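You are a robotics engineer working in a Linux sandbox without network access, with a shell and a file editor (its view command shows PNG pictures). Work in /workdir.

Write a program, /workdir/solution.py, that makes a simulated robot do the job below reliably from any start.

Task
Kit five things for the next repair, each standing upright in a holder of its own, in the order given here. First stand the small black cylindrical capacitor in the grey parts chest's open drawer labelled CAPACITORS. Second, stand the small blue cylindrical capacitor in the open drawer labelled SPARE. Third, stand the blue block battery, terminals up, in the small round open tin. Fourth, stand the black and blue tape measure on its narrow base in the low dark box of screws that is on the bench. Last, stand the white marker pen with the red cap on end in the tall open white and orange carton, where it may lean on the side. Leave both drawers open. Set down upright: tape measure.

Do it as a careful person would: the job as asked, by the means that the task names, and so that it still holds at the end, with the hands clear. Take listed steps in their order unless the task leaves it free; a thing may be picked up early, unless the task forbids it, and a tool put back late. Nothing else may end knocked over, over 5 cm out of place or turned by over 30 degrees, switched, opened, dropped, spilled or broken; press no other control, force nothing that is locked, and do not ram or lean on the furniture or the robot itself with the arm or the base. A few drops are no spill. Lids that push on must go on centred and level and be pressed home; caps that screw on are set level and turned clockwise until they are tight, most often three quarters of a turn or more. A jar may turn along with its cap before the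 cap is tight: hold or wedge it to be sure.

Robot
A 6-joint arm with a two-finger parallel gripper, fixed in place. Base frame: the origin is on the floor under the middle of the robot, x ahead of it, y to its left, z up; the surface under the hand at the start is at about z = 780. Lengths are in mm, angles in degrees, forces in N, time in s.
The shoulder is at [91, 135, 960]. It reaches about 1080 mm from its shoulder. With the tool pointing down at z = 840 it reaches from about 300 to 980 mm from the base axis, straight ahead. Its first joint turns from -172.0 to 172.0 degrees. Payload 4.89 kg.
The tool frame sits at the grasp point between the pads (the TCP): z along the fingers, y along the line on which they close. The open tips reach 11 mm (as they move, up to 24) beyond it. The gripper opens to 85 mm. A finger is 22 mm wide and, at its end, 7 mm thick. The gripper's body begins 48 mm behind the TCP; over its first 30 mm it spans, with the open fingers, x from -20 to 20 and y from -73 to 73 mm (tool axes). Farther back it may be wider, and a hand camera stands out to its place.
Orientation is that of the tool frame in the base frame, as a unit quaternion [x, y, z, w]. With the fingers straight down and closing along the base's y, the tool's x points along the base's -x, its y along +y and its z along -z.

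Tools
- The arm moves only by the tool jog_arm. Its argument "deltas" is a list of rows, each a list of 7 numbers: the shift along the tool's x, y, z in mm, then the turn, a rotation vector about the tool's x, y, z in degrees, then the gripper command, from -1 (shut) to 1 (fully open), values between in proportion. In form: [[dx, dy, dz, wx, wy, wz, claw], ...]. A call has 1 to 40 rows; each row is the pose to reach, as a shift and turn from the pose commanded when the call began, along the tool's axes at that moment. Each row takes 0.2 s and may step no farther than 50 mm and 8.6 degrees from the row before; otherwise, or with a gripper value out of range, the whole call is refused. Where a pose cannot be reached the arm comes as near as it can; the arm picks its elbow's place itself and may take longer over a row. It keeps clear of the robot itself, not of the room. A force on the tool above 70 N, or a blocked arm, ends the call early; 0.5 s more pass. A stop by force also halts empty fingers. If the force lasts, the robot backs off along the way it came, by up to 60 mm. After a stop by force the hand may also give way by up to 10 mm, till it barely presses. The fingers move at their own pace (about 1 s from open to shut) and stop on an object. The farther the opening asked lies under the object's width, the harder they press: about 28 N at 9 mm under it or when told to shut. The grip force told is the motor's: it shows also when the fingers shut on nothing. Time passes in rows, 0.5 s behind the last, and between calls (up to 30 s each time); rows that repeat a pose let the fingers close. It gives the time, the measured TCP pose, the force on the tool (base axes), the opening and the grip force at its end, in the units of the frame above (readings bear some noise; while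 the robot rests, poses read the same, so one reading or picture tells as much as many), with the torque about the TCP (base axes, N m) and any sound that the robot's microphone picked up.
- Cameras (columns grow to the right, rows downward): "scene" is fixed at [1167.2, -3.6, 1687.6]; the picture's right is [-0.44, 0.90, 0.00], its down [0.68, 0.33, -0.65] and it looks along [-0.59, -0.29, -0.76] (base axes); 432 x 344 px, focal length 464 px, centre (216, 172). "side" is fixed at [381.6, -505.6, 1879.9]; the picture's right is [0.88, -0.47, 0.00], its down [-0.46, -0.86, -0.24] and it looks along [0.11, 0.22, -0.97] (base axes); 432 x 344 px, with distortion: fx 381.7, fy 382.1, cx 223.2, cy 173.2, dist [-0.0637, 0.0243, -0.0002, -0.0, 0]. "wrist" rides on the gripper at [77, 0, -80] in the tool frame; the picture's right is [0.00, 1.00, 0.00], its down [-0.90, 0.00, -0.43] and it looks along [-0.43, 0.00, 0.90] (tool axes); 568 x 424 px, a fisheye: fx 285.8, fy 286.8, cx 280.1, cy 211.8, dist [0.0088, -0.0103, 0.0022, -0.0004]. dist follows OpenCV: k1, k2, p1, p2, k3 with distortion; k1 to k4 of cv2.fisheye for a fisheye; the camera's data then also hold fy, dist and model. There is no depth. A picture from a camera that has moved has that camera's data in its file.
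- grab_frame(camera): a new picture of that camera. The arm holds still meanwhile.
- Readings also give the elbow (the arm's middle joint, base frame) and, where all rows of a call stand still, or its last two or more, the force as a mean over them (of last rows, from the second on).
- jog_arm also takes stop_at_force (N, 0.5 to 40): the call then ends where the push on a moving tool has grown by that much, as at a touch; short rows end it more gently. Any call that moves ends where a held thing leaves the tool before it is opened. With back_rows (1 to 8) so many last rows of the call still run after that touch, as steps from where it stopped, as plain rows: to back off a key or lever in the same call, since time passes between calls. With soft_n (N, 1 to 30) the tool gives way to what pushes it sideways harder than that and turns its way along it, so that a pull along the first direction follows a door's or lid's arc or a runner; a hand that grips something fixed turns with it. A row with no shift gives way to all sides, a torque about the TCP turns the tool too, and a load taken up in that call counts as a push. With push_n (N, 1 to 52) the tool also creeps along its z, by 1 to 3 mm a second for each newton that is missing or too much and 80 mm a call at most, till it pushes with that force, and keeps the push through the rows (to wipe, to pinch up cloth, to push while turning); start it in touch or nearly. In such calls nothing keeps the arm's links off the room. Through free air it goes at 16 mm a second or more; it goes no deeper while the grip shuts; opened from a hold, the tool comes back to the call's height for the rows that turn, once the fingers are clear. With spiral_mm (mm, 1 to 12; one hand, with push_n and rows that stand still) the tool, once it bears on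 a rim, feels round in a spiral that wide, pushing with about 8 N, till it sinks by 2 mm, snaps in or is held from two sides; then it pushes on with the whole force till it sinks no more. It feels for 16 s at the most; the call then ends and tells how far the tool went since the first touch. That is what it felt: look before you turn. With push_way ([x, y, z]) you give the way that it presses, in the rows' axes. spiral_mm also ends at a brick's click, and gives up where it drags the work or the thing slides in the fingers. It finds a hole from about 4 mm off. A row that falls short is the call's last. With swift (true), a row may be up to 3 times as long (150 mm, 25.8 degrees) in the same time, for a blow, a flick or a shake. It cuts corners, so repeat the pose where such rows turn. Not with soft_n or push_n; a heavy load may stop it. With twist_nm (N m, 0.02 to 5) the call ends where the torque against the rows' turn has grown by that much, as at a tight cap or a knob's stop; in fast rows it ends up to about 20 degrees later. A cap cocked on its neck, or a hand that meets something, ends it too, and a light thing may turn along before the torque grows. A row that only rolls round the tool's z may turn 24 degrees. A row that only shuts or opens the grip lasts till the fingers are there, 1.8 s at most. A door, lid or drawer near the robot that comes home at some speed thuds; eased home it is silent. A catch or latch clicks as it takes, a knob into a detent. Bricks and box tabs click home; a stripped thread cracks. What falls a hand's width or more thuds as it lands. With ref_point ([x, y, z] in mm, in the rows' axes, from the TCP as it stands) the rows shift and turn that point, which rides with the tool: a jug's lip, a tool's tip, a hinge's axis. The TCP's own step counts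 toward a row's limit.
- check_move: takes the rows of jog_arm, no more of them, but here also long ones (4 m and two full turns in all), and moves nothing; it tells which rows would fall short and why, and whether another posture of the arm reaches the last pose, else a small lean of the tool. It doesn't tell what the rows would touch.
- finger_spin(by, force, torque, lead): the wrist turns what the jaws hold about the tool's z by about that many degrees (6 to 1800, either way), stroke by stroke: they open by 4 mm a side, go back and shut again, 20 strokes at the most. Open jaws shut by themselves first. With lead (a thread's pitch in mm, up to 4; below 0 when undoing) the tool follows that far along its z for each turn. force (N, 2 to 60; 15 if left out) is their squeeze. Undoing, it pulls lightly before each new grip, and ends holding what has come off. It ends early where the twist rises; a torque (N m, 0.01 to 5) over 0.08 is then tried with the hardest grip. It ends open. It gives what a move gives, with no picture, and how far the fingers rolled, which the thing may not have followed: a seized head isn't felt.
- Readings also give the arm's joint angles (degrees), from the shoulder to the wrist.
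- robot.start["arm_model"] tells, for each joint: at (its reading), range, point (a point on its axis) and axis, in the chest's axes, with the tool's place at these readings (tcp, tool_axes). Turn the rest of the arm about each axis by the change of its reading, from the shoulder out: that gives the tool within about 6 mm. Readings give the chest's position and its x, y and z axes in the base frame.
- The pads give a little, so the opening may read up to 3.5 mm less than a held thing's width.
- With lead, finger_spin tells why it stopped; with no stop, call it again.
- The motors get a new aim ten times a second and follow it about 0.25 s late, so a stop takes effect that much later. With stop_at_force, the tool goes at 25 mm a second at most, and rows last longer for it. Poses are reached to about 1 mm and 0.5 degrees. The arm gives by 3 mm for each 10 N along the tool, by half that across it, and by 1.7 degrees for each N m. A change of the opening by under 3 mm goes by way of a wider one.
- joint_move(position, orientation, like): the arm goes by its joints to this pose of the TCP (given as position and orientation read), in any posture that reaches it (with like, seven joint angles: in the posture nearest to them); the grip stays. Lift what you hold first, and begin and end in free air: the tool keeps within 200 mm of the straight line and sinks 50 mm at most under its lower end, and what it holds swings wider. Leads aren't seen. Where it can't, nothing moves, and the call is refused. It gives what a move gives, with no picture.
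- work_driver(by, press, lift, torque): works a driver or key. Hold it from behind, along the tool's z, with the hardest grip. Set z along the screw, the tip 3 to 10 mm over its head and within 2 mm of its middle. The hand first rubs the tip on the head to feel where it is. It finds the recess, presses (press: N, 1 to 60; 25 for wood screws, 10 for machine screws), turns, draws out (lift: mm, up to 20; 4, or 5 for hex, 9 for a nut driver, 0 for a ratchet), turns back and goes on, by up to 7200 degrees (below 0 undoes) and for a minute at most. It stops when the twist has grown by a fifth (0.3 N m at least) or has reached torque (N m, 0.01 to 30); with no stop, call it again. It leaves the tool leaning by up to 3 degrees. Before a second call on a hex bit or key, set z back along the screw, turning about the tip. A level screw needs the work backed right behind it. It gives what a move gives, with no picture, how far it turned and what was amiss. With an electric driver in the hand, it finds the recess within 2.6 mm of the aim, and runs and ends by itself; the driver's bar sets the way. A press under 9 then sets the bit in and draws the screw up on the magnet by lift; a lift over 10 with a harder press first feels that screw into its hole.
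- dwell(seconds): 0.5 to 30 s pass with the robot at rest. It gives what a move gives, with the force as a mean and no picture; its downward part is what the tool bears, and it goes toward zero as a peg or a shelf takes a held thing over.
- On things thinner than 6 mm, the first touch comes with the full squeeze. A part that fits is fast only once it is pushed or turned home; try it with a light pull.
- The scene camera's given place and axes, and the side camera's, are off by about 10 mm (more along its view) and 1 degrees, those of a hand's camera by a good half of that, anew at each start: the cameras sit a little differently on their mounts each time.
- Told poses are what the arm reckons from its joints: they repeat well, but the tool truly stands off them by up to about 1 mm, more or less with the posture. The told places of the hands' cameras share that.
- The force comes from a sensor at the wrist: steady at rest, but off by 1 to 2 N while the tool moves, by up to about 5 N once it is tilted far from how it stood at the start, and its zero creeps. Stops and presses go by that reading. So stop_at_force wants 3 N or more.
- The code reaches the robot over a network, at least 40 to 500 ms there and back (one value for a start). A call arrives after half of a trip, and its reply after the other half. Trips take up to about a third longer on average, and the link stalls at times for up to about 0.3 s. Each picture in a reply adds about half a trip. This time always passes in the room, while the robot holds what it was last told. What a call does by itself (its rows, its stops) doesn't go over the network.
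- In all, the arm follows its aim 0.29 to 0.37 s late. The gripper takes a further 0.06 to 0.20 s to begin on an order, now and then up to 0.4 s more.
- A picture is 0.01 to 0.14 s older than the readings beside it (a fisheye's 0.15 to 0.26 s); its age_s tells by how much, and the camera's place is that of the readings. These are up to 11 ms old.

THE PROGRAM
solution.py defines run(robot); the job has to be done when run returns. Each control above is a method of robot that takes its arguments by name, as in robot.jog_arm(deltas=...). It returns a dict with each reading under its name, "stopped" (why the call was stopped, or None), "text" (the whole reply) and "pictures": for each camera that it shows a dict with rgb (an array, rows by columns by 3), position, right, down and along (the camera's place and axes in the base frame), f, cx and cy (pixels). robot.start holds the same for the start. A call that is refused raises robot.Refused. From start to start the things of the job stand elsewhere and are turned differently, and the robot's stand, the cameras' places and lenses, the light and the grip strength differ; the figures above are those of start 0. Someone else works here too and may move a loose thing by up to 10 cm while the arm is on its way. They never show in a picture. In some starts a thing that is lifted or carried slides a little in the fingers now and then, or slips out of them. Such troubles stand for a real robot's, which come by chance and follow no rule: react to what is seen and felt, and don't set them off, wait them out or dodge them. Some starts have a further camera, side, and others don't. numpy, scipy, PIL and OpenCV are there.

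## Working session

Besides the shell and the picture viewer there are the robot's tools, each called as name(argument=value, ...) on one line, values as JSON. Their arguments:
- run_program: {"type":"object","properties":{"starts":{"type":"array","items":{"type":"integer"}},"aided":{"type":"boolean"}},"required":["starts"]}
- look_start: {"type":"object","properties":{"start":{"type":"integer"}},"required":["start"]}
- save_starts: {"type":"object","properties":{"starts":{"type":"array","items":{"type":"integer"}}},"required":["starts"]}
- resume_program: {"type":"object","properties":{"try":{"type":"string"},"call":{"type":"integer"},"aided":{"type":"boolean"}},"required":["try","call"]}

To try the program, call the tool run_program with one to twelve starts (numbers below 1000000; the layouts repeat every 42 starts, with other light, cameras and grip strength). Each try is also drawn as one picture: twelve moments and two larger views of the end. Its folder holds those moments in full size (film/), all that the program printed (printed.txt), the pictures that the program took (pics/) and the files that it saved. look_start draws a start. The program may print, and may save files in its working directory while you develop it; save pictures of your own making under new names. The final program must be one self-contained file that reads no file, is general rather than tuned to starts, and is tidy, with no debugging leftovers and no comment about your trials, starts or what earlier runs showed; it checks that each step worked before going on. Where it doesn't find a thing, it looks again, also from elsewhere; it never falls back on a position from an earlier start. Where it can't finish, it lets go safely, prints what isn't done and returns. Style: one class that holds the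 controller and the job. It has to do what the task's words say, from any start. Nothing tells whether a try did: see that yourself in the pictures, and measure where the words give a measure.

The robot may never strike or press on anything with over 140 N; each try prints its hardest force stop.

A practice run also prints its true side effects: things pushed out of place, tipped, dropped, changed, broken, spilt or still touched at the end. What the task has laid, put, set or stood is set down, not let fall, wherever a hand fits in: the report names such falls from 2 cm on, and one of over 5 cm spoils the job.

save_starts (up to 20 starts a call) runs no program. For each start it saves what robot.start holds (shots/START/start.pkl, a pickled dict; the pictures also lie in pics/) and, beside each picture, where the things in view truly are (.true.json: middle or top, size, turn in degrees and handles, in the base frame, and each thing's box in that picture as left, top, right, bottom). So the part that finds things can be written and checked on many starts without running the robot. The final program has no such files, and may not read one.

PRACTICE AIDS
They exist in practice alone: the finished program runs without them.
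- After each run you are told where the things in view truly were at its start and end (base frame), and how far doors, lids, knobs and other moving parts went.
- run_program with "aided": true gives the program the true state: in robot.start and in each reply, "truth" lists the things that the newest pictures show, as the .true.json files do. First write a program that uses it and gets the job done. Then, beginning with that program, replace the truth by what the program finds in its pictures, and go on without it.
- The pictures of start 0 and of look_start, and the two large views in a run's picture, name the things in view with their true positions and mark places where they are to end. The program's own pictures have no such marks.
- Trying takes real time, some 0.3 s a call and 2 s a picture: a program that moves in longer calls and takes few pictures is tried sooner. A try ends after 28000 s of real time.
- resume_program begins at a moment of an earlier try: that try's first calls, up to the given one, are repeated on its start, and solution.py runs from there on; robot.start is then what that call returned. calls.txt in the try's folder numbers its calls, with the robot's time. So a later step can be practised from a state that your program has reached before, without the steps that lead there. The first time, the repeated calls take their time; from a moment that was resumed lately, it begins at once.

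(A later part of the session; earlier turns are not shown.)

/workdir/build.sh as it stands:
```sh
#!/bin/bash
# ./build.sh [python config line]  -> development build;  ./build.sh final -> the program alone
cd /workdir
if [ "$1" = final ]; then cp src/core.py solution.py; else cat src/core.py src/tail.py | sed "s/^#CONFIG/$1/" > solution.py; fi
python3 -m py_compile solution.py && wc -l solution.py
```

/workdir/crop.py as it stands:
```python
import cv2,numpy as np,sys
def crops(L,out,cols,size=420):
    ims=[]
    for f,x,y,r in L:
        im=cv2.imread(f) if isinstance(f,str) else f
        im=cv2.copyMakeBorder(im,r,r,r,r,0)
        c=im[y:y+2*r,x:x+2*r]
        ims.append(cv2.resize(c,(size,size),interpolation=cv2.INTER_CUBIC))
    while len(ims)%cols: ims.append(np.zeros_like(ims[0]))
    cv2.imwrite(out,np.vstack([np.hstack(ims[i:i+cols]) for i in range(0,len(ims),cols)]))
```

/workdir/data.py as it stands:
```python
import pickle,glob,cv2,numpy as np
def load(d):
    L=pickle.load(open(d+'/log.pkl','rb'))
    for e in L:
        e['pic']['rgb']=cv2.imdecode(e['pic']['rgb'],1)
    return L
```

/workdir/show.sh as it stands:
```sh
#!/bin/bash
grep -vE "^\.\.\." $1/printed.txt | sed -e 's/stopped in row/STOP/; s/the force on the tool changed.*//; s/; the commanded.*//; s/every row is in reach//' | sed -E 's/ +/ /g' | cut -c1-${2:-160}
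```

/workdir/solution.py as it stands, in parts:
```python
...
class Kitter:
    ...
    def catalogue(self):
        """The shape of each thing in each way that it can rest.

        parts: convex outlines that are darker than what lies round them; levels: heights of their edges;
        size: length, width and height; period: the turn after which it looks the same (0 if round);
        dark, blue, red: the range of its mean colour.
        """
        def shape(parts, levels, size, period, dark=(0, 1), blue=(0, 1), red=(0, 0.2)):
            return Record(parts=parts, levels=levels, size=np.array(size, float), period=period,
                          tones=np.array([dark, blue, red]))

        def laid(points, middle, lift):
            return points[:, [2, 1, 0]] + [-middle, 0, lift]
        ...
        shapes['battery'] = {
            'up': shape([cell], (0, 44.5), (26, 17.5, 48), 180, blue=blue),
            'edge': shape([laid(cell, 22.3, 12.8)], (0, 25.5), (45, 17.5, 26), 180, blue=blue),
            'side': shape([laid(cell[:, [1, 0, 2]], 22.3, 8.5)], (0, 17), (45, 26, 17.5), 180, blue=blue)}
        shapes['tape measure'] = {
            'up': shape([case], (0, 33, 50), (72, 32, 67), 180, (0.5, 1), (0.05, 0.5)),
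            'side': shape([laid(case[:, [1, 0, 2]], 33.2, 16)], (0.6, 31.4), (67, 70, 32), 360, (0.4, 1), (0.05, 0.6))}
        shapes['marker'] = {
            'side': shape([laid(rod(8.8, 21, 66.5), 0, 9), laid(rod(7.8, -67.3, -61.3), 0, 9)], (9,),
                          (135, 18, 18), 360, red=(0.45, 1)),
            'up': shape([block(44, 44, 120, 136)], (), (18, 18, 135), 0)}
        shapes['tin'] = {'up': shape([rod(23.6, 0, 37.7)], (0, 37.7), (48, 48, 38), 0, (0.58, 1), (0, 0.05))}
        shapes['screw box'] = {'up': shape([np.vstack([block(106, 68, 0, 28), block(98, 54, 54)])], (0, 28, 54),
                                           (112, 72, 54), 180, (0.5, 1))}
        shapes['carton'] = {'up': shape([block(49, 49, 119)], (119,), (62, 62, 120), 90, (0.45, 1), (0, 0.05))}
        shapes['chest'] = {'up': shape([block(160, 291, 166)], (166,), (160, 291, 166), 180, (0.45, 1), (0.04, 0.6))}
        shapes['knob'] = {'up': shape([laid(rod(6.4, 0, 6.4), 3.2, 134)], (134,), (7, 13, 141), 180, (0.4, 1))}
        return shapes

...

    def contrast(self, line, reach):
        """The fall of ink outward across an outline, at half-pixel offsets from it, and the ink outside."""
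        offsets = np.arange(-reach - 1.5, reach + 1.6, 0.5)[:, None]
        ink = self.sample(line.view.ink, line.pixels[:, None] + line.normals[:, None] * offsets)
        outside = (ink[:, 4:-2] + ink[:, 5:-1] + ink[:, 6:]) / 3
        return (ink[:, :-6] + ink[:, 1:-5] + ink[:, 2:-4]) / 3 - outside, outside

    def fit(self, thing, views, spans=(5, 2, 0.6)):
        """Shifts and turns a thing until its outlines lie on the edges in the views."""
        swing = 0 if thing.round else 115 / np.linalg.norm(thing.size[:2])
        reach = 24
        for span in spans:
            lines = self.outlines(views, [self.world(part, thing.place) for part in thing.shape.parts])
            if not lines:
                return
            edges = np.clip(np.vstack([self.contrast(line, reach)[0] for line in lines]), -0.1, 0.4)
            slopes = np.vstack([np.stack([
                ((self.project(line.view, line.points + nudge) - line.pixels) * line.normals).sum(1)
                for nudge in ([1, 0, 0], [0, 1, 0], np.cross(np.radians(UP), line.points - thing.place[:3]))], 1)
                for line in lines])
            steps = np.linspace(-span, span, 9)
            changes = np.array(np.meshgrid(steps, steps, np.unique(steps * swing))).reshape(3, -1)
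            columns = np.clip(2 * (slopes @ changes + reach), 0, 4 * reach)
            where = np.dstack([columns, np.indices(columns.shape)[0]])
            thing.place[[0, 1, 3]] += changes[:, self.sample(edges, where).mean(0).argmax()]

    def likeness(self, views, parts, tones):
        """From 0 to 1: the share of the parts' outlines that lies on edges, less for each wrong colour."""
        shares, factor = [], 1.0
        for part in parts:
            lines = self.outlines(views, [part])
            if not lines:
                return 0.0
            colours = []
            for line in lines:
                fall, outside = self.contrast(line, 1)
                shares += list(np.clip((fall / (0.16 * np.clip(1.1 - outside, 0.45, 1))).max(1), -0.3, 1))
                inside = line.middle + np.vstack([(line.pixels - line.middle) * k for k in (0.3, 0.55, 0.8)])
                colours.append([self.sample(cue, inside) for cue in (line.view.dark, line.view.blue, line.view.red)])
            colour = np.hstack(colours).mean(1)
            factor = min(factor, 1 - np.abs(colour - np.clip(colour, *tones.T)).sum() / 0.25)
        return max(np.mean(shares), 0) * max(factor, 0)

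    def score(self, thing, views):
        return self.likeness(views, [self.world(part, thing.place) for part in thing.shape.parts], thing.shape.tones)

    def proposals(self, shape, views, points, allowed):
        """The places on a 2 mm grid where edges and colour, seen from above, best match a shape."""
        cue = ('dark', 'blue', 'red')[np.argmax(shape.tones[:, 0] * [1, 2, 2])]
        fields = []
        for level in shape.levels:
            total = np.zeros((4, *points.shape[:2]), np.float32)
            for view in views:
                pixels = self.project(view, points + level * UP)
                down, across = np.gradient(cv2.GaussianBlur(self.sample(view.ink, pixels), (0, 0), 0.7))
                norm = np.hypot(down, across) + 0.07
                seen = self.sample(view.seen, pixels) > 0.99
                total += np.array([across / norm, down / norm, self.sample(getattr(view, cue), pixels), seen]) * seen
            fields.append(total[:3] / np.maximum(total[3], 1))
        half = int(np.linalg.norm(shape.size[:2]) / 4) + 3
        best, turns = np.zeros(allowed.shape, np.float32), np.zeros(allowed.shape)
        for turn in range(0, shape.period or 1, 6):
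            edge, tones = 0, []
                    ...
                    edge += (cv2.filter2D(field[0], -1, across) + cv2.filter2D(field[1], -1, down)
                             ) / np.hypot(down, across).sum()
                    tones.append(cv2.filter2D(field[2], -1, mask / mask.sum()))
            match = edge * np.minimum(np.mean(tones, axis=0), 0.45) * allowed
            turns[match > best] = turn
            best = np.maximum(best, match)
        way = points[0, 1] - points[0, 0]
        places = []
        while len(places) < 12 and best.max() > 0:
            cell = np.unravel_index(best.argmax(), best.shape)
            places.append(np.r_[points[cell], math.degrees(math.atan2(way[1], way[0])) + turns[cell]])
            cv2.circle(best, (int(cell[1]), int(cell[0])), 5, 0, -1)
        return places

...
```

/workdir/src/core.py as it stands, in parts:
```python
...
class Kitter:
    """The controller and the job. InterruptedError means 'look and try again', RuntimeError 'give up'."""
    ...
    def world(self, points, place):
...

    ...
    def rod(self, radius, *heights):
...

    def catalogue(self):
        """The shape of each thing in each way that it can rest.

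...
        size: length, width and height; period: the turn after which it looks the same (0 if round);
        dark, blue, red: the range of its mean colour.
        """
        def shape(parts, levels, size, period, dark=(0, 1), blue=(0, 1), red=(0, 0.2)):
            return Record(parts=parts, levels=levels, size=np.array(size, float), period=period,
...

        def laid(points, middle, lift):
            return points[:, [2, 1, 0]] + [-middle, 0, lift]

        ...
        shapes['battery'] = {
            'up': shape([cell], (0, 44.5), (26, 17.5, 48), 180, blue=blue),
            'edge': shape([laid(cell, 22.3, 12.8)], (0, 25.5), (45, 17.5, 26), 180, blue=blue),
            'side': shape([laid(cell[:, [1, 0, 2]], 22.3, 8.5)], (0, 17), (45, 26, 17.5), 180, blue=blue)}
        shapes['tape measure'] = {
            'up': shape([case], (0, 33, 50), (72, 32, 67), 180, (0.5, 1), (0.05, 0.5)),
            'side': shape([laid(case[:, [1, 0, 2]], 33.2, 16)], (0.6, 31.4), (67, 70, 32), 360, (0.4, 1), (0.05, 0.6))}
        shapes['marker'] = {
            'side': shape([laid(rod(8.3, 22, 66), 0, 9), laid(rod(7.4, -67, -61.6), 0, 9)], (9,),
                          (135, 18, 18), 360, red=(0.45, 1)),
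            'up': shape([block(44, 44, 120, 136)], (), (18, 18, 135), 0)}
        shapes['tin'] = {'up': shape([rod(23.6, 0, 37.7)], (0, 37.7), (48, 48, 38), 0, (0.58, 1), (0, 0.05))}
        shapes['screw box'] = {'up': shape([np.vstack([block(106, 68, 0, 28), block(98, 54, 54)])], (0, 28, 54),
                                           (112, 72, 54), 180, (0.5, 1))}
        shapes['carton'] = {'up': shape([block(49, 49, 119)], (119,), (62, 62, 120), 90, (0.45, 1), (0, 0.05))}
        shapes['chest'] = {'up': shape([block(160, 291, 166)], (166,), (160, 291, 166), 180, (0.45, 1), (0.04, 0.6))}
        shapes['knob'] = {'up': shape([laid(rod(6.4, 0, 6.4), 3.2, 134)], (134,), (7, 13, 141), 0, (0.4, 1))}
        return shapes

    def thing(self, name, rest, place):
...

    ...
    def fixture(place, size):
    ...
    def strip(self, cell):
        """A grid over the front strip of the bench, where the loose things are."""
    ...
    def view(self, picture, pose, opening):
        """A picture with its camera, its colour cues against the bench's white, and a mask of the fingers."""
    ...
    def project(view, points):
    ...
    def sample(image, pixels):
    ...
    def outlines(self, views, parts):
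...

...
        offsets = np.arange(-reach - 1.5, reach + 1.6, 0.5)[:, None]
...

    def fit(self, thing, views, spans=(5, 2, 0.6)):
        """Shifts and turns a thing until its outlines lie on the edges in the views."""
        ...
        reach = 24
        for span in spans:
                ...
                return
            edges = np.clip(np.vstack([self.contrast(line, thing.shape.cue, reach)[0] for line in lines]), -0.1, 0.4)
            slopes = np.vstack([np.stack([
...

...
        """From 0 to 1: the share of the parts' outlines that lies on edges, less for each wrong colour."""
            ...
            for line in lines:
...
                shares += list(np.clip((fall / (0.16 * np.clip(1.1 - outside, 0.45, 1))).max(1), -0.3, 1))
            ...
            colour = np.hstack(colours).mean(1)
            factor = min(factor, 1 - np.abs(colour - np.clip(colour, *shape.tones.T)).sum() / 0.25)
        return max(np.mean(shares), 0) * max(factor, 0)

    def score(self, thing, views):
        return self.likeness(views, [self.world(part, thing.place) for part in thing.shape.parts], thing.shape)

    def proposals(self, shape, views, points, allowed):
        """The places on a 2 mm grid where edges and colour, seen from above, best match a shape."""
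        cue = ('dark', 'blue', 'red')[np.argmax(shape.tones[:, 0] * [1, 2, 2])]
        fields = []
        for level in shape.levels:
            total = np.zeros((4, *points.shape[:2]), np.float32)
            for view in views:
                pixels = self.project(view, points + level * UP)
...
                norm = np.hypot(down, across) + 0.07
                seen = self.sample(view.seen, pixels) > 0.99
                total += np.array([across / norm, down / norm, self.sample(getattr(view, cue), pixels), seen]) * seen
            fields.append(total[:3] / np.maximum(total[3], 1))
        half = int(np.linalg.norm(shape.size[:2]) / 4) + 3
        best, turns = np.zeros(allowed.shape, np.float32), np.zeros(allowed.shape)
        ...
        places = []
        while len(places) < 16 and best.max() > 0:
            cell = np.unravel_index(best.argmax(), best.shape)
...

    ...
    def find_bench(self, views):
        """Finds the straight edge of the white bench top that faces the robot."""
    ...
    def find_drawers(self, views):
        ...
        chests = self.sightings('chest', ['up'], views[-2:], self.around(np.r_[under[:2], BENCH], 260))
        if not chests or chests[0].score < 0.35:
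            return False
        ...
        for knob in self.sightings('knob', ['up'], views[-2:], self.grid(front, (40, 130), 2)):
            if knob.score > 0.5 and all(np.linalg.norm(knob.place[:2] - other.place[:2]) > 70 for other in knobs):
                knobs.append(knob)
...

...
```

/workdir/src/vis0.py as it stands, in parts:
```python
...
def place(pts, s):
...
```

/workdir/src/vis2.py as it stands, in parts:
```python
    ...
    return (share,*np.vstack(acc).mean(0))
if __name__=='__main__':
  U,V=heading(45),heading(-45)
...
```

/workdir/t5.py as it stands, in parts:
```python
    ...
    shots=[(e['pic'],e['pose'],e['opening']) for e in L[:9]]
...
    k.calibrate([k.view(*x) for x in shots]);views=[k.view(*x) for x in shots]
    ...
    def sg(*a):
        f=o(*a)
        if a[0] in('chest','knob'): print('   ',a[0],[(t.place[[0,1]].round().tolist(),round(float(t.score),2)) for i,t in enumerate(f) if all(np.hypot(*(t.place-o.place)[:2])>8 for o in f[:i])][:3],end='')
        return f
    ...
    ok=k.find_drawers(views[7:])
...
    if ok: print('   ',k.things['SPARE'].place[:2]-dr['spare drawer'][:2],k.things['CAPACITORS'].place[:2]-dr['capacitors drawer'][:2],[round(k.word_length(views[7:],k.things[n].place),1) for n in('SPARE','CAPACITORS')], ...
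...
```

```bash
cd /workdir && wc -l src/core.py && python3 - <<'E'
import re
s=open('src/core.py').read()
def rep(a,b,n=1):
    global s
    assert s.count(a)>=1,a
    s=s.replace(a,b)
rep("""        parts: convex outlines that are darker than what lies round them; levels: heights of their edges;
""","""        parts: convex outlines that are darker or redder than what lies round them; levels: heights of their edges;
""")
rep("""                          tones=np.array([dark, blue, red]))""","""                          tones=np.array([dark, blue, red]), cue='red' if red[0] else 'dark')""")
rep("laid(rod(8.8, 21, 66.5), 0, 9), laid(rod(7.8, -67.3, -61.3), 0, 9)","laid(rod(8.3, 22, 66), 0, 9), laid(rod(7.4, -67, -61.6), 0, 9)")
rep("(134,), (7, 13, 141), 180, (0.4, 1))","(134,), (7, 13, 141), 0, (0.4, 1))")
rep('''    def contrast(self, line, reach):
        """The fall of ink outward across an outline, at half-pixel offsets from it, and the ink outside."""
        offsets = np.arange(-reach - 1.5, reach + 1.6, 0.5)[:, None]
        ink = self.sample(line.view.ink, line.pixels[:, None] + line.normals[:, None] * offsets)
        outside = (ink[:, 4:-2] + ink[:, 5:-1] + ink[:, 6:]) / 3
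        return (ink[:, :-6] + ink[:, 1:-5] + ink[:, 2:-4]) / 3 - outside, outside
''','''    def contrast(self, line, cue, reach):
        """The fall of a cue outward across an outline, at half-pixel offsets from it, and its value outside."""
        offsets = np.arange(-reach - 1.5, reach + 1.6, 0.5)[:, None]
        cut = self.sample(getattr(line.view, cue), line.pixels[:, None] + line.normals[:, None] * offsets)
        outside = (cut[:, 4:-2] + cut[:, 5:-1] + cut[:, 6:]) / 3
        return (cut[:, :-6] + cut[:, 1:-5] + cut[:, 2:-4]) / 3 - outside, outside
''')
rep("self.contrast(line, reach)[0]","self.contrast(line, thing.shape.cue, reach)[0]")
rep("def likeness(self, views, parts, tones):","def likeness(self, views, parts, shape):")
rep("self.contrast(line, 1)","self.contrast(line, shape.cue, 1)")
rep("np.clip(colour, *tones.T)","np.clip(colour, *shape.tones.T)")
rep("thing.shape.parts], thing.shape.tones)","thing.shape.parts], thing.shape)")
rep("""                down, across = np.gradient(cv2.GaussianBlur(self.sample(view.ink, pixels), (0, 0), 0.7))""","""                down, across = np.gradient(cv2.GaussianBlur(self.sample(getattr(view, shape.cue), pixels), (0, 0), 0.7))""")
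rep("len(places) < 12","len(places) < 16")
open('src/core.py','w').write(s)
t=open('t5.py').read()
t=t.replace("k.find_bench([k.view(*x) for x in shots[:1]+shots[6:7]])","k.find_bench([k.view(*x) for x in shots[:3]+shots[6:7]])").replace("f[:4]","f[:3]").replace("print(d,k.bench,k.mount,ok)","print(d,round(k.bench.length),k.bench.place[3],ok)")
t=t.replace("[(t.place[[0,1,3]].round().tolist(),round(float(t.score),2)) for t in f[:3]])","[(t.place[[0,1]].round().tolist(),round(float(t.score),2)) for i,t in enumerate(f) if all(np.hypot(*(t.place-o.place)[:2])>8 for o in f[:i])][:3],end='')")
open('t5.py','w').write(t)
E
python3 t5.py
```

```text
960 src/core.py
    chest [([787.0, -698.0], 0.84), ([796.0, -691.0], 0.67), ([780.0, -708.0], 0.63)]    knob [([583.0, -627.0], 0.88), ([718.0, -492.0], 0.75), ([650.0, -602.0], 0.52)]runs/004_start0 968 -44.5 True
    [ 0.1 -1.6] [ 0.2 -1.7] [4.2, 8.3] -45.313795632732095
    [] tin 0.99 0.4; marke 0.99 2.0; batte 0.97 1.2; tape  0.93 1.2; carto 0.91 2.3; black 0.90 0.8; screw 0.89 1.7; blue  0.84 0.7; 9
    chest [([680.0, -730.0], 0.8), ([697.0, -718.0], 0.55), ([676.0, -739.0], 0.55)]    knob [([476.0, -661.0], 0.89), ([610.0, -526.0], 0.75), ([619.0, -530.0], 0.64)]runs/004_start1 1093 -45.5 True
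    [ 0.3 -0.3] [-0.7 -0.6] [4.5, 9.3] -44.668889566572645
    [] marke 1.00 0.3; tin 0.98 0.3; screw 0.94 1.6; blue  0.92 1.2; batte 0.92 1.0; tape  0.92 1.1; black 0.88 1.3; carto 0.87 1.7; 8
    chest [([785.0, -765.0], 0.81), ([778.0, -776.0], 0.61), ([796.0, -775.0], 0.42)]    knob [([581.0, -695.0], 0.89), ([716.0, -560.0], 0.73), ([691.0, -625.0], 0.59)]runs/004_start5 1001 -45.0 True
    [-1.2  1.4] [-1.   1.2] [4.3, 7.5] -44.60175958398378
    [] tin 0.98 1.0; batte 0.98 1.9; blue  0.95 2.3; tape  0.94 1.4; screw 0.93 1.7; carto 0.92 1.8; marke 0.86 2.0; black 0.70 1.6; 8
    chest [([788.0, -695.0], 0.8), ([770.0, -715.0], 0.56), ([709.0, -630.0], 0.4)]    knob [([582.0, -625.0], 0.87), ([717.0, -490.0], 0.78), ([594.0, -657.0], 0.49)]runs/005_start10 950 -45.5 True
    [-0.5 -0.5] [-0.3  0.2] [4.4, 9.6] -45.517314800696596
    [] marke 1.00 1.4; tin 0.98 0.8; carto 0.93 0.3; black 0.92 0.9; blue  0.92 1.1; batte 0.90 1.1; screw 0.89 0.4; tape  0.84 1.9; 8
    chest [([788.0, -695.0], 0.8), ([780.0, -706.0], 0.59), ([746.0, -521.0], 0.37)]    knob [([583.0, -625.0], 0.87), ([717.0, -490.0], 0.73), ([725.0, -493.0], 0.68)]runs/005_start2 991 -44.5 True
    [0.8 0.8] [0.3 0.7] [4.4, 8.6] -44.534629601393775
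    ['marker'] black 1.00 1.0; tin 0.99 1.8; batte 0.97 0.7; blue  0.96 1.6; screw 0.96 0.6; carto 0.93 1.2; tape  0.86 0.9; 8
    chest [([718.0, -697.0], 0.75), ([783.0, -408.0], 0.47), ([739.0, -623.0], 0.4)]    knob [([511.0, -626.0], 0.88), ([647.0, -491.0], 0.73), ([655.0, -494.0], 0.63)]runs/005_start3 1048 -45.0 True
    [-1.6 -0.8] [ 0. -1.] [3.9, 9.6] -45.41555521671492
    [] marke 0.99 2.1; black 0.99 0.9; blue  0.98 1.9; batte 0.97 1.1; tin 0.90 0.4; carto 0.89 1.3; tape  0.85 1.0; screw 0.84 0.6; 8
    chest [([718.0, -697.0], 0.76), ([741.0, -452.0], 0.39), ([704.0, -607.0], 0.38)]    knob [([512.0, -627.0], 0.89), ([647.0, -492.0], 0.76), ([654.0, -495.0], 0.61)]runs/005_start4 1048 -45.5 True
    [ 0.2 -1.4] [ 0.7 -1.2] [4.2, 8.2] -44.63425996517984
    [] tin 1.00 1.2; screw 0.97 0.6; batte 0.96 1.6; blue  0.96 2.7; carto 0.95 1.2; black 0.91 1.8; tape  0.88 1.3; marke 0.77 2.2; 8
    chest [([788.0, -697.0], 0.78), ([809.0, -630.0], 0.42), ([798.0, -704.0], 0.41)]    knob [([583.0, -625.0], 0.89), ([718.0, -490.0], 0.75), ([726.0, -493.0], 0.57)]runs/005_start6 955 -46.0 True
    [ 1.  -0.1] [0.6 0.3] [3.9, 8.3] -45.16888956657341
    [] blue  1.00 0.9; tin 0.99 1.8; marke 0.98 1.4; screw 0.95 1.3; black 0.92 0.8; carto 0.91 2.3; batte 0.88 0.3; tape  0.79 0.7; 8
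    chest [([714.0, -695.0], 0.82), ([705.0, -707.0], 0.64), ([727.0, -684.0], 0.6)]    knob [([511.0, -625.0], 0.89), ([645.0, -491.0], 0.75), ([653.0, -494.0], 0.59)]runs/005_start7 1038 -45.5 True
    [-1.5  0.1] [-1.3 -0.9] [4.7, 9.2] -45.326851993036115
    [] tin 1.00 0.4; blue  0.94 0.9; tape  0.94 0.7; marke 0.93 2.3; carto 0.93 1.5; black 0.91 1.2; screw 0.91 2.0; batte 0.88 1.8; 8
    chest [([751.0, -729.0], 0.78), ([767.0, -666.0], 0.41), ([748.0, -824.0], 0.36)]    knob [([546.0, -660.0], 0.9), ([680.0, -526.0], 0.77), ([688.0, -529.0], 0.64)]runs/005_start8 1017 -46.0 True
    [-1.2 -0.1] [-1.9 -0.7] [3.7, 8.7] -45.04768596169856
    [] black 1.00 1.0; tin 0.98 1.1; tape  0.93 1.7; carto 0.92 2.6; blue  0.89 1.5; screw 0.86 2.0; marke 0.85 2.4; batte 0.84 1.1; 7
    chest [([751.0, -731.0], 0.81), ([762.0, -725.0], 0.63), ([744.0, -743.0], 0.57)]    knob [([546.0, -662.0], 0.89), ([682.0, -527.0], 0.75), ([612.0, -638.0], 0.54)]runs/005_start9 1026 -45.0 True
    [-1.1 -1.7] [-0.5 -2. ] [4.1, 8.4] -45.03462960139396
    [] tin 1.00 1.2; blue  0.97 2.8; carto 0.95 1.0; batte 0.95 1.2; marke 0.94 2.8; tape  0.94 1.3; screw 0.93 0.9; black 0.82 1.1; 7
```

```bash
cd /workdir && sed -i 's/chests\[0\].score < 0.35/chests[0].score < 0.55/; s/knob.score > 0.5 and/knob.score > 0.55 and/' src/core.py && ./build.sh && cat > t6.py <<'E'
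import sys; sys.path.insert(0,'src')
from core import *
import pickle
from data import load
from crop import crops
np.set_printoptions(suppress=True, precision=2, linewidth=190)
d='runs/005_start2';L=load(d)
k=Kitter(Record(start=pickle.load(open(f'shots/2/start.pkl','rb'))));k.mount=pickle.load(open('cal.pkl','rb'))[d][:6]
x=L[6]['true']['marker'];print(x);out=[]
t=k.thing('marker','side',[*x['centre'][:2],780,x['yaw']])
vs=[k.view(e['pic'],e['pose'],e['opening']) for e in L[:7]]
for e,v in zip(L,vs):
    uv=k.project(v,t.place[:3])
    if 0<uv[0]<568 and 0<uv[1]<424:
        out.append((e['pic']['rgb'][...,::-1].copy(),int(uv[0]),int(uv[1]),70));out.append((np.uint8(np.dstack([v.red*255]*3)),int(uv[0]),int(uv[1]),70))
        print(k.score(t,[v]),[k.likeness([v],[k.world(p,t.place)],t.shape) for p in t.shape.parts])
k.fit(t,vs);print(t.place,k.score(t,vs))
crops(out,'v/a.png',4,300)
E
python3 t6.py
```

```text
1087 solution.py
{'name': 'marker pen', 'centre': [743.0, 152.0, 789.0], 'size': [135.0, 20.0, 18.0], 'yaw': -106.0, 'tilt': 0, 'foot_top_z': [780.0, 798.0]}
0.08326586991507763 [np.float32(1.0), np.float64(0.06254641211038814)]
0.95299864 [np.float32(1.0), np.float32(0.9059973)]
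0.1526168821570408 [np.float32(1.0), np.float64(0.09332128027211083)]
0.0 [0.0, np.float32(0.0)]
[ 743.5   154.5   780.   -105.37] 0.5446660092889601
```

View /workdir/v/a.png

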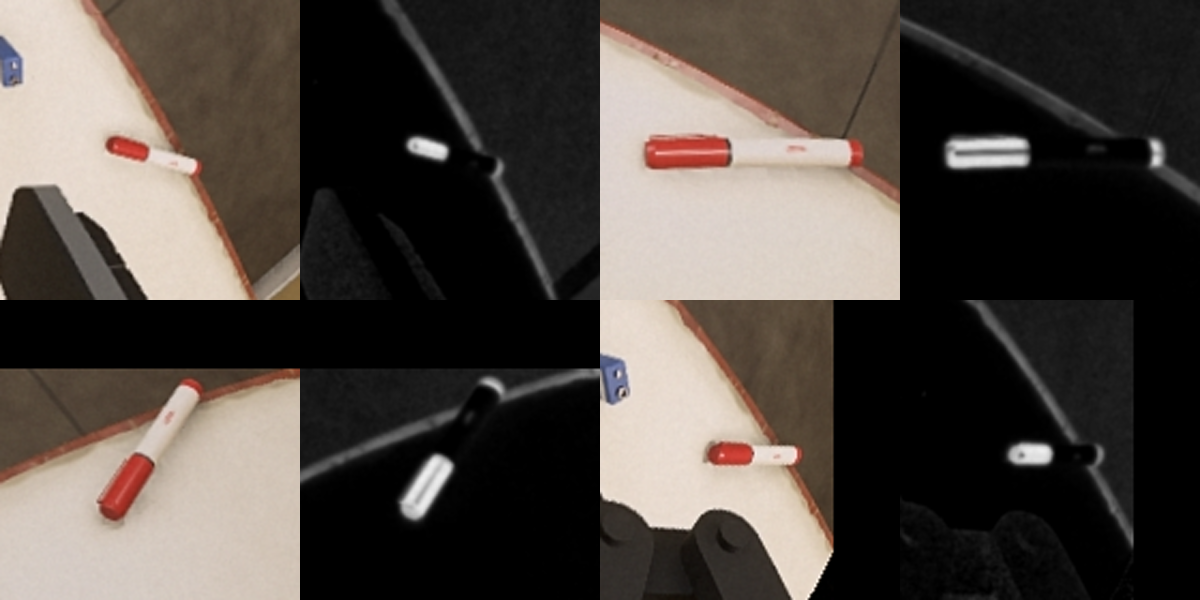

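run_program(starts=[0,1], aided=true)

```text
start 0: the program ran to its end; ended at 30 s after 20 calls; force stops 0; side effects: none; picture: runs/006_start0/film.png
truly, at the start (base frame, mm): capacitor middle [433.0, -210.0, 798.0], turned -118.0 degrees; capacitors drawer top [764.0, -537.0, 900.0], turned -135.0 degrees; capacitor middle [461.0, -192.0, 798.0], turned 45.0 degrees; spare drawer top [629.0, -672.0, 900.0], turned -135.0 degrees; block battery middle [452.0, -317.0, 804.0], turned -149.0 degrees; small tin middle [356.0, -383.0, 799.0], turned -104.0 degrees; tape measure middle [584.0, -124.0, 813.0], turned -118.0 degrees; box of wood screws middle [593.0, -310.0, 806.0], turned -38.0 degrees; marker pen middle [676.0, 26.0, 789.0], turned 108.0 degrees; light bulb box middle [665.0, -179.0, 839.0], turned 69.0 degrees; wooden stand middle [1882.0, 661.0, 415.0], turned -76.0 degrees
truly, at the end (base frame, mm): capacitor middle [433.0, -210.0, 798.0], turned -118.0 degrees; capacitors drawer top [764.0, -537.0, 900.0], turned -135.0 degrees; capacitor middle [461.0, -192.0, 798.0], turned 45.0 degrees; spare drawer top [629.0, -672.0, 900.0], turned -135.0 degrees; block battery middle [452.0, -317.0, 804.0], turned -149.0 degrees; small tin middle [356.0, -383.0, 799.0], turned -104.0 degrees; tape measure middle [584.0, -124.0, 813.0], turned -118.0 degrees; box of wood screws middle [593.0, -310.0, 806.0], turned -38.0 degrees; marker pen middle [676.0, 26.0, 789.0], turned 108.0 degrees; light bulb box middle [665.0, -179.0, 839.0], turned 69.0 degrees; capacitors drawer middle [775.0, -548.0, 913.0], slid to 105.0 (shut 0.0, open 105.0); spare drawer middle [640.0, -683.0, 913.0], slid to 105.0 (shut 0.0, open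 105.0); battery middle [769.0, -677.0, 907.0], turned -135.0 degrees; mobile phone middle [647.0, -470.0, 784.0], turned 150.0 degrees; charging plug middle [687.0, -401.0, 784.0], turned 150.0 degrees; cells drawer middle [782.0, -689.0, 913.0], slid to 0.0 (shut 0.0, open 105.0)
truly, parts that move: air heat knob turns from 0 (shut) to 270 (open) degrees: 0 at the start, 0 to 0 on the way, 0 at the end; air flow knob turns from 0 (shut) to 270 (open) degrees: 135 at the start, 135 to 135 on the way, 135 at the end; iron heat knob turns from 0 (shut) to 270 (open) degrees: 0 at the start, 0 to 0 on the way, 0 at the end; alcohol spray bottle trigger turns from 0 (shut) to 20 (open) degrees: -0 at the start, -0 to -0 on the way, -0 at the end; capacitors drawer slides from 0 (shut) to 105 (open) mm: 105 at the start, 105 to 105 on the way, 105 at the end; spare drawer slides from 0 (shut) to 105 (open) mm: 105 at the start, 105 to 105 on the way, 105 at the end; cells drawer slides from 0 (shut) to 105 (open) mm: 0 at the start, 0 to 0 on the way, 0 at the end; resistors drawer slides from 0 (shut) to 105 (open) mm: 0 at the start, 0 to 0 on the way, 0 at the end
..............................................................................................................................................................................................................................................................................................................................................................................................................................................................................................................................................................................................................................................................................................................................................................................................................................................................................................................................................................................................................................................................................................................................................................................................................................................................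.....................................................................................................................................................................................................................................................................................................................................................................................................................................................................................................................................................................................................................................................................................................................................................................................................................................................................................................................................................................................................................................................................................................................................................................................................................................................................................................................................

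start 1: the program ran to its end; ended at 32 s after 20 calls; force stops 0; side effects: none; picture: runs/006_start1/film.png
truly, at the start (base frame, mm): capacitor middle [420.0, -96.0, 798.0], turned -75.0 degrees; capacitors drawer top [658.0, -572.0, 900.0], turned -135.0 degrees; capacitor middle [388.0, -229.0, 798.0], turned -136.0 degrees; spare drawer top [523.0, -707.0, 900.0], turned -135.0 degrees; block battery middle [292.0, -235.0, 804.0], turned 161.0 degrees; small tin middle [380.0, -349.0, 799.0], turned 57.0 degrees; tape measure middle [720.0, 2.0, 813.0], turned 176.0 degrees; box of wood screws middle [532.0, -214.0, 806.0], turned -45.0 degrees; marker pen middle [731.0, 161.0, 789.0], turned 1.0 degrees; light bulb box middle [685.0, -142.0, 839.0], turned 44.0 degrees; wooden stand middle [1775.0, 626.0, 415.0], turned -76.0 degrees; capacitors drawer middle [669.0, -583.0, 913.0], slid to 105.0 (shut 0.0, open 105.0); spare drawer middle [534.0, -718.0, 913.0], slid to 105.0 (shut 0.0, open 105.0); mobile phone middle [541.0, -505.0, 784.0], turned 150.0 degrees; paint brush middle [435.0, -597.0, 787.0], turned -47.0 degrees; charging plug middle [581.0, -436.0, 784.0], turned 150.0 degrees
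truly, at the end (base frame, mm): capacitor middle [420.0, -96.0, 798.0], turned -75.0 degrees; capacitors drawer top [658.0, -572.0, 900.0], turned -135.0 degrees; spare drawer top [523.0, -707.0, 900.0], turned -135.0 degrees; block battery middle [292.0, -235.0, 804.0], turned 161.0 degrees; small tin middle [380.0, -349.0, 799.0], turned 57.0 degrees; tape measure middle [720.0, 2.0, 813.0], turned 176.0 degrees; box of wood screws middle [532.0, -214.0, 806.0], turned -45.0 degrees; marker pen middle [731.0, 161.0, 789.0], turned 1.0 degrees; light bulb box middle [685.0, -142.0, 839.0], turned 44.0 degrees; capacitors drawer middle [669.0, -583.0, 913.0], slid to 105.0 (shut 0.0, open 105.0); spare drawer middle [534.0, -718.0, 913.0], slid to 105.0 (shut 0.0, open 105.0); mobile phone middle [541.0, -505.0, 784.0], turned 150.0 degrees; cells drawer middle [676.0, -725.0, 913.0], slid to 0.0 (shut 0.0, open 105.0); charging plug middle [581.0, -436.0, 784.0], turned 150.0 degrees; fuses drawer middle [743.0, -657.0, 857.0], slid to 0.0 (shut 0.0, open 105.0); alcohol spray bottle trigger middle [848.0, -424.0, 960.0], turned to -0.0 degrees (shut 0.0, open 20.0)
truly, parts that move: capacitors drawer slides from 0 (shut) to 105 (open) mm: 105 at the start, 105 to 105 on the way, 105 at the end; spare drawer slides from 0 (shut) to 105 (open) mm: 105 at the start, 105 to 105 on the way, 105 at the end; air flow knob turns from 0 (shut) to 270 (open) degrees: 135 at the start, 135 to 135 on the way, 135 at the end; air heat knob turns from 0 (shut) to 270 (open) degrees: 0 at the start, 0 to 0 on the way, 0 at the end; iron heat knob turns from 0 (shut) to 270 (open) degrees: 0 at the start, 0 to 0 on the way, 0 at the end; right bench drawer slides from 0 (shut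) to 300 (open) mm: 0 at the start, 0 to 0 on the way, 0 at the end; alcohol spray bottle trigger turns from 0 (shut) to 20 (open) degrees: -0 at the start, -0 to -0 on the way, -0 at the end; cells drawer slides from 0 (shut) to 105 (open) mm: 0 at the start, 0 to 0 on the way, 0 at the end
...........................................................................................................................................................................................................................................................................................................................................................................................................................................................................................................................................................................................................................................................................................................................................................................................................................................................................................................................................................................................................................................................................................................................................................................................................................................................................................................................................................................................................................................................................................................................................................................................................................................................................................................................................................................................................................................................................................................................................................................................................................................................................................................................................................................................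........................................................................................................................................................................................................................................................................................................................................................................................................
```

```bash
cd /workdir && ./show.sh runs/006_start0 200 | tail -22; cat > data2.py <<'E'
import sys; sys.path.insert(0,'/workdir/src')
from core import *
import pickle,glob
np.set_printoptions(suppress=True, precision=2, linewidth=190)
def load(d):
    D=pickle.load(open(d+'/log2.pkl','rb'))
    k=Kitter(Record(start=D['start']));k.mount=D['mount'];k.bench=D['bench'] and Record(**D['bench'])
    for e in D['log']: e['pic']['rgb']=cv2.imdecode(e['pic']['rgb'],1)
    return k,D['log']
def view(k,e):
    k.load=Record(cloud=e['cloud'],thing=None) if e['cloud'] is not None else None
    v=k.view(e['pic'],e['pose'],e['opening']);k.load=None
    return v
def restore(k,e):
    k.things={n:(k.thing(n,r,p) if r else k.fixture(p,s)) for n,(r,p,s) in e['things'].items()};k.pose=e['pose'].copy()
if __name__=='__main__':
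    d,cols,scale=sys.argv[1],int(sys.argv[2]),float(sys.argv[3]);k,L=load(d);ims=[]
    for a in sys.argv[4:]:
        r=[int(x) for x in a.split('-')]
        for i in range(r[0],min(r[-1]+1,len(L))):
            im=cv2.resize(L[i]['pic']['rgb'][...,::-1],None,fx=scale,fy=scale,interpolation=cv2.INTER_AREA if scale<1 else cv2.INTER_CUBIC)
            cv2.putText(im,f"{i} {L[i]['tag'][-24:]}",(4,14),0,.45,(0,255,255),1);ims.append(im)
    while len(ims)%cols: ims.append(ims[0]*0)
    cv2.imwrite('/workdir/v/a.png',np.vstack([np.hstack(ims[i:i+cols]) for i in range(0,len(ims),cols)]))
E
python3 data2.py runs/006_start0 4 0.7 0-11
```

```text
 SEE battery 9 up [ 453. -318. 34.] 0.98 | up [ 451. -324. 117.] 0.70 | up [ 453. -311. 111.] 0.65
 SEE tin 9 up [ 357. -384. -44.] 1.00 | up [ 360. -375. -44.] 0.65 | up [ 557. -306. -44.] 0.61
 SEE tape measure 9 up [ 585. -125. 62.] 0.94 | up [ 566. -290. 52.] 0.60 | up [ 578. -137. 68.] 0.50
 SEE screw box 9 up [ 593. -311. -38.] 0.87 | up [ 567. -313. 54.] 0.49 | up [ 585. -291. 52.] 0.35
 SEE marker 9 side [675. 24. 108.] 0.97 | side [ 516. -539. -29.] 0.37 | side [ 506. -543. -19.] 0.36
 SEE carton 9 up [ 668. -180. -21.] 0.91 | up [ 658. -197. -30.] 0.46 | up [ 681. -185. -22.] 0.44
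BENCH [ 675.3 -122.9 780. -44. ] 965.4901095359895 MOUNT [ 1. -0.2 9. 0.2 -0.6 0. ]
Traceback (most recent call last):
 File "solution.py", line 1081, in run
 job.run()
 ~~~~~~~^^
 File "solution.py", line 950, in run
 self.survey()
 ~~~~~~~~~~~^^
 File "solution.py", line 1041, in survey
 for k, t in self.things.items(): print('THING', k, t.place, '%.2f' % getattr(t, 'score', 0), self.err(k))
 ~~~~~~~~^^^
 File "solution.py", line 1001, in err
 return 'ERR %s %.1f tilt %s' % (t.place[:2] - c[:2], self.wrap(t.place[3] - x['yaw'], per) if per else 0, x.get('tilt'))
 ~^^^^^^^
KeyError: 'yaw'
cpu 9.310711164
```

View /workdir/v/a.png

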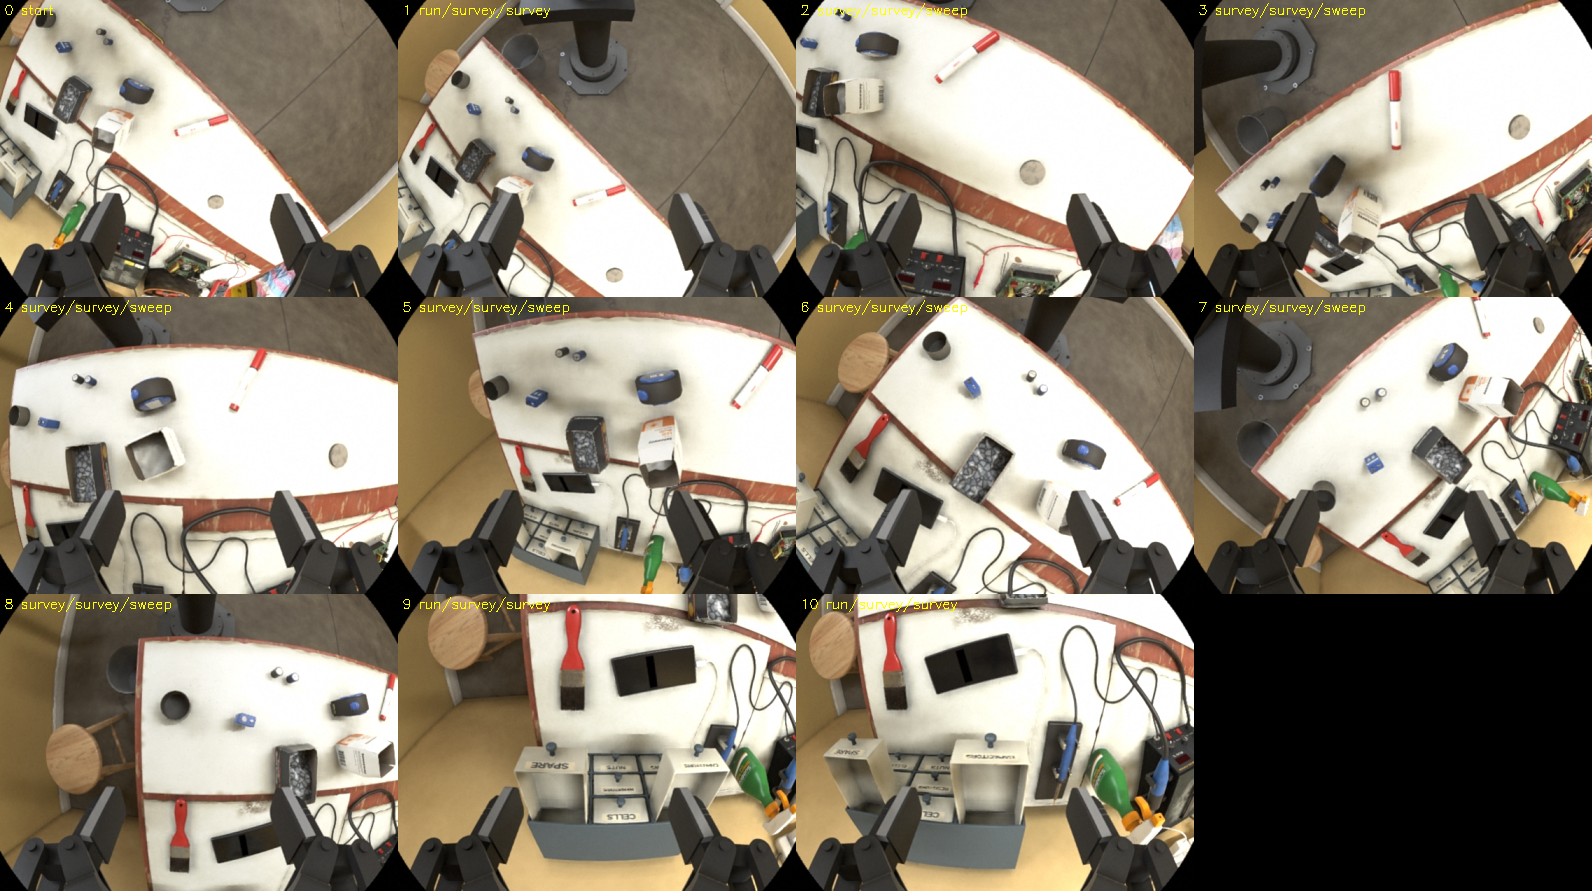

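```bash
cd /workdir && cat > ed.py <<'E'
class Ed:
    def __init__(s,f='/workdir/src/core.py'): s.f=f;s.s=open(f).read()
    def rep(s,a,b):
        assert s.s.count(a)==1,(s.s.count(a),a);s.s=s.s.replace(a,b)
    def fun(s,name,new):
        import re
        m=re.search(r'(    @staticmethod\n)?    def %s\(.*?\n(?=\n    (def |@|# )|\n\ndef )'%name,s.s,re.S);assert m,name
        s.s=s.s[:m.start()]+new.strip('\n')+'\n'+s.s[m.end():] if new.strip() else s.s[:m.start()]+s.s[m.end()+1:]
    def __enter__(s): return s
    def __exit__(s,*a):
        if a[0] is None: open(s.f,'w').write(s.s)
E
python3 - <<'E'
from ed import Ed
with Ed() as e:
    e.rep("        dark, blue, red: the range of its mean colour.","        dark, blue, red: the range of the first part's mean colour; white: a part that is white.")
    e.rep("red=(0, 0.2)):\n            return Record(parts=parts, levels=levels, size=np.array(size, float), period=period,","red=(0, 0.2), white=None):\n            return Record(parts=parts, levels=levels, size=np.array(size, float), period=period, white=white,")
    e.rep("(135, 18, 18), 360, red=(0.45, 1)),","(135, 18, 18), 360, red=(0.55, 1), white=laid(rod(8, -60, 18), 0, 9)),")
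    e.fun('likeness','''
    def mean_inside(self, lines, cue):
        rings = np.array([0.3, 0.55, 0.8])[:, None, None]
        return np.hstack([self.sample(getattr(line.view, cue), line.middle + rings * (line.pixels - line.middle))
                          for line in lines]).mean()
''')
    e.fun('score','''
    def score(self, thing, views):
        """From 0 to 1: the share of a thing's outlines that lies on edges, less for each wrong colour."""
        shape = thing.shape
        main, *others = (self.outlines(views, [self.world(part, thing.place)]) for part in shape.parts)
        if not main:
            return 0.0
        shares = []
        for line in sum(others, main):
            fall, outside = self.contrast(line, shape.cue, 1)
            shares += list(np.clip((fall / (0.16 * np.clip(1.1 - outside, 0.45, 1))).max(1), -0.3, 1))
        colour = np.array([self.mean_inside(main, cue) for cue in ('dark', 'blue', 'red')])
        wrong = np.abs(colour - np.clip(colour, *shape.tones.T)).sum()
        if shape.white is not None and (white := self.outlines(views, [self.world(shape.white, thing.place)])):
            wrong += max(self.mean_inside(white, 'ink') - 0.42, 0)
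        return max(np.mean(shares), 0) * max(1 - wrong / 0.25, 0)
''')
with Ed('src/tail.py') as e:
    e.rep("x['yaw'], per)","x.get('yaw', 0), per)")
E
./build.sh; python3 t5.py | grep -E "^    \[('|\])" | cut -c1-150
```

```text
1088 solution.py
    [] tin 0.99 0.4; marke 0.99 2.0; batte 0.97 1.2; tape  0.93 1.2; carto 0.91 2.3; black 0.90 0.8; screw 0.89 1.7; blue  0.84 0.7; 7
    [] marke 1.00 0.3; tin 0.98 0.3; screw 0.94 1.6; blue  0.92 1.2; batte 0.92 1.0; tape  0.92 1.1; black 0.88 1.3; carto 0.87 1.7; 7
    [] tin 0.98 1.0; batte 0.98 1.9; marke 0.97 2.0; blue  0.95 2.3; tape  0.94 1.4; screw 0.93 1.7; carto 0.92 1.8; black 0.70 1.6; 7
    [] marke 1.00 1.4; tin 0.98 0.8; carto 0.93 0.3; black 0.92 0.9; blue  0.92 1.1; batte 0.90 1.1; screw 0.89 0.4; tape  0.84 1.9; 7
    [] black 1.00 1.0; tin 0.99 1.8; batte 0.97 0.7; blue  0.96 1.6; screw 0.96 0.6; carto 0.93 1.2; tape  0.86 0.9; marke 0.85 2.6; 7
    [] marke 0.99 2.1; black 0.99 0.9; blue  0.98 1.9; batte 0.97 1.1; tin 0.90 0.4; carto 0.89 1.3; tape  0.85 1.0; screw 0.84 0.6; 7
    [] tin 1.00 1.2; screw 0.97 0.6; batte 0.96 1.6; marke 0.96 2.2; blue  0.96 2.7; carto 0.95 1.2; black 0.91 1.8; tape  0.88 1.3; 8
    [] blue  1.00 0.9; tin 0.99 1.8; marke 0.98 1.4; screw 0.95 1.3; black 0.92 0.8; carto 0.91 2.3; batte 0.88 0.3; tape  0.79 0.7; 7
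    [] tin 1.00 0.4; blue  0.94 0.9; tape  0.94 0.7; marke 0.93 2.3; carto 0.93 1.5; black 0.91 1.2; screw 0.91 2.0; batte 0.88 1.8; 7
    [] black 1.00 1.0; tin 0.98 1.1; tape  0.93 1.7; carto 0.92 2.6; blue  0.89 1.5; screw 0.86 2.0; marke 0.85 2.4; batte 0.84 1.1; 7
    [] tin 1.00 1.2; blue  0.97 2.8; carto 0.95 1.0; batte 0.95 1.2; marke 0.94 2.8; tape  0.94 1.3; screw 0.93 0.9; black 0.82 1.1; 7
```

run_program(starts=[0], aided=true)

```text
start 0: the program ran to its end; ended at 77 s after 38 calls; force stops 0; side effects: none; picture: runs/007_start0/film.png
truly, at the start (base frame, mm): capacitor middle [433.0, -210.0, 798.0], turned -118.0 degrees; capacitors drawer top [764.0, -537.0, 900.0], turned -135.0 degrees; capacitor middle [461.0, -192.0, 798.0], turned 45.0 degrees; spare drawer top [629.0, -672.0, 900.0], turned -135.0 degrees; block battery middle [452.0, -317.0, 804.0], turned -149.0 degrees; small tin middle [356.0, -383.0, 799.0], turned -104.0 degrees; tape measure middle [584.0, -124.0, 813.0], turned -118.0 degrees; box of wood screws middle [593.0, -310.0, 806.0], turned -38.0 degrees; marker pen middle [676.0, 26.0, 789.0], turned 108.0 degrees; light bulb box middle [665.0, -179.0, 839.0], turned 69.0 degrees; wooden stand middle [1882.0, 661.0, 415.0], turned -76.0 degrees
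truly, at the end (base frame, mm): capacitor middle [375.0, -282.0, 798.0], turned -105.0 degrees; capacitors drawer top [764.0, -537.0, 900.0], turned -135.0 degrees; capacitor middle [461.0, -192.0, 798.0], turned 45.0 degrees; spare drawer top [629.0, -672.0, 900.0], turned -135.0 degrees; block battery middle [452.0, -317.0, 804.0], turned -149.0 degrees; small tin middle [356.0, -383.0, 799.0], turned -104.0 degrees; tape measure middle [584.0, -124.0, 813.0], turned -118.0 degrees; box of wood screws middle [593.0, -310.0, 806.0], turned -38.0 degrees; marker pen middle [676.0, 26.0, 789.0], turned 108.0 degrees; light bulb box middle [665.0, -179.0, 839.0], turned 69.0 degrees; paint brush middle [542.0, -561.0, 787.0], turned -47.0 degrees; mobile phone middle [647.0, -470.0, 784.0], turned 150.0 degrees; charging plug middle [687.0, -401.0, 784.0], turned 150.0 degrees
truly, parts that move: air heat knob turns from 0 (shut) to 270 (open) degrees: 0 at the start, 0 to 0 on the way, 0 at the end; air flow knob turns from 0 (shut) to 270 (open) degrees: 135 at the start, 135 to 135 on the way, 135 at the end; iron heat knob turns from 0 (shut) to 270 (open) degrees: 0 at the start, 0 to 0 on the way, 0 at the end; alcohol spray bottle trigger turns from 0 (shut) to 20 (open) degrees: -0 at the start, -0 to -0 on the way, -0 at the end; capacitors drawer slides from 0 (shut) to 105 (open) mm: 105 at the start, 105 to 105 on the way, 105 at the end; spare drawer slides from 0 (shut) to 105 (open) mm: 105 at the start, 105 to 105 on the way, 105 at the end; cells drawer slides from 0 (shut) to 105 (open) mm: 0 at the start, 0 to 0 on the way, 0 at the end; resistors drawer slides from 0 (shut) to 105 (open) mm: 0 at the start, 0 to 0 on the way, 0 at the end
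................................................................................................................................................................................................................................................................................................................................................................................................................................................................................................................................................................................................................................................................................................................................................................................................................................................................................................................................................................................................................................................................................................................................................................................................................................................................................................................................................................................................................................................................................................................................................................................................................................................................................................................................................................................................................................................................................................................................................................................................................................................................................................................................................................................................................................................................................................................................................................................................................................................................................................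...................................................................................................
```

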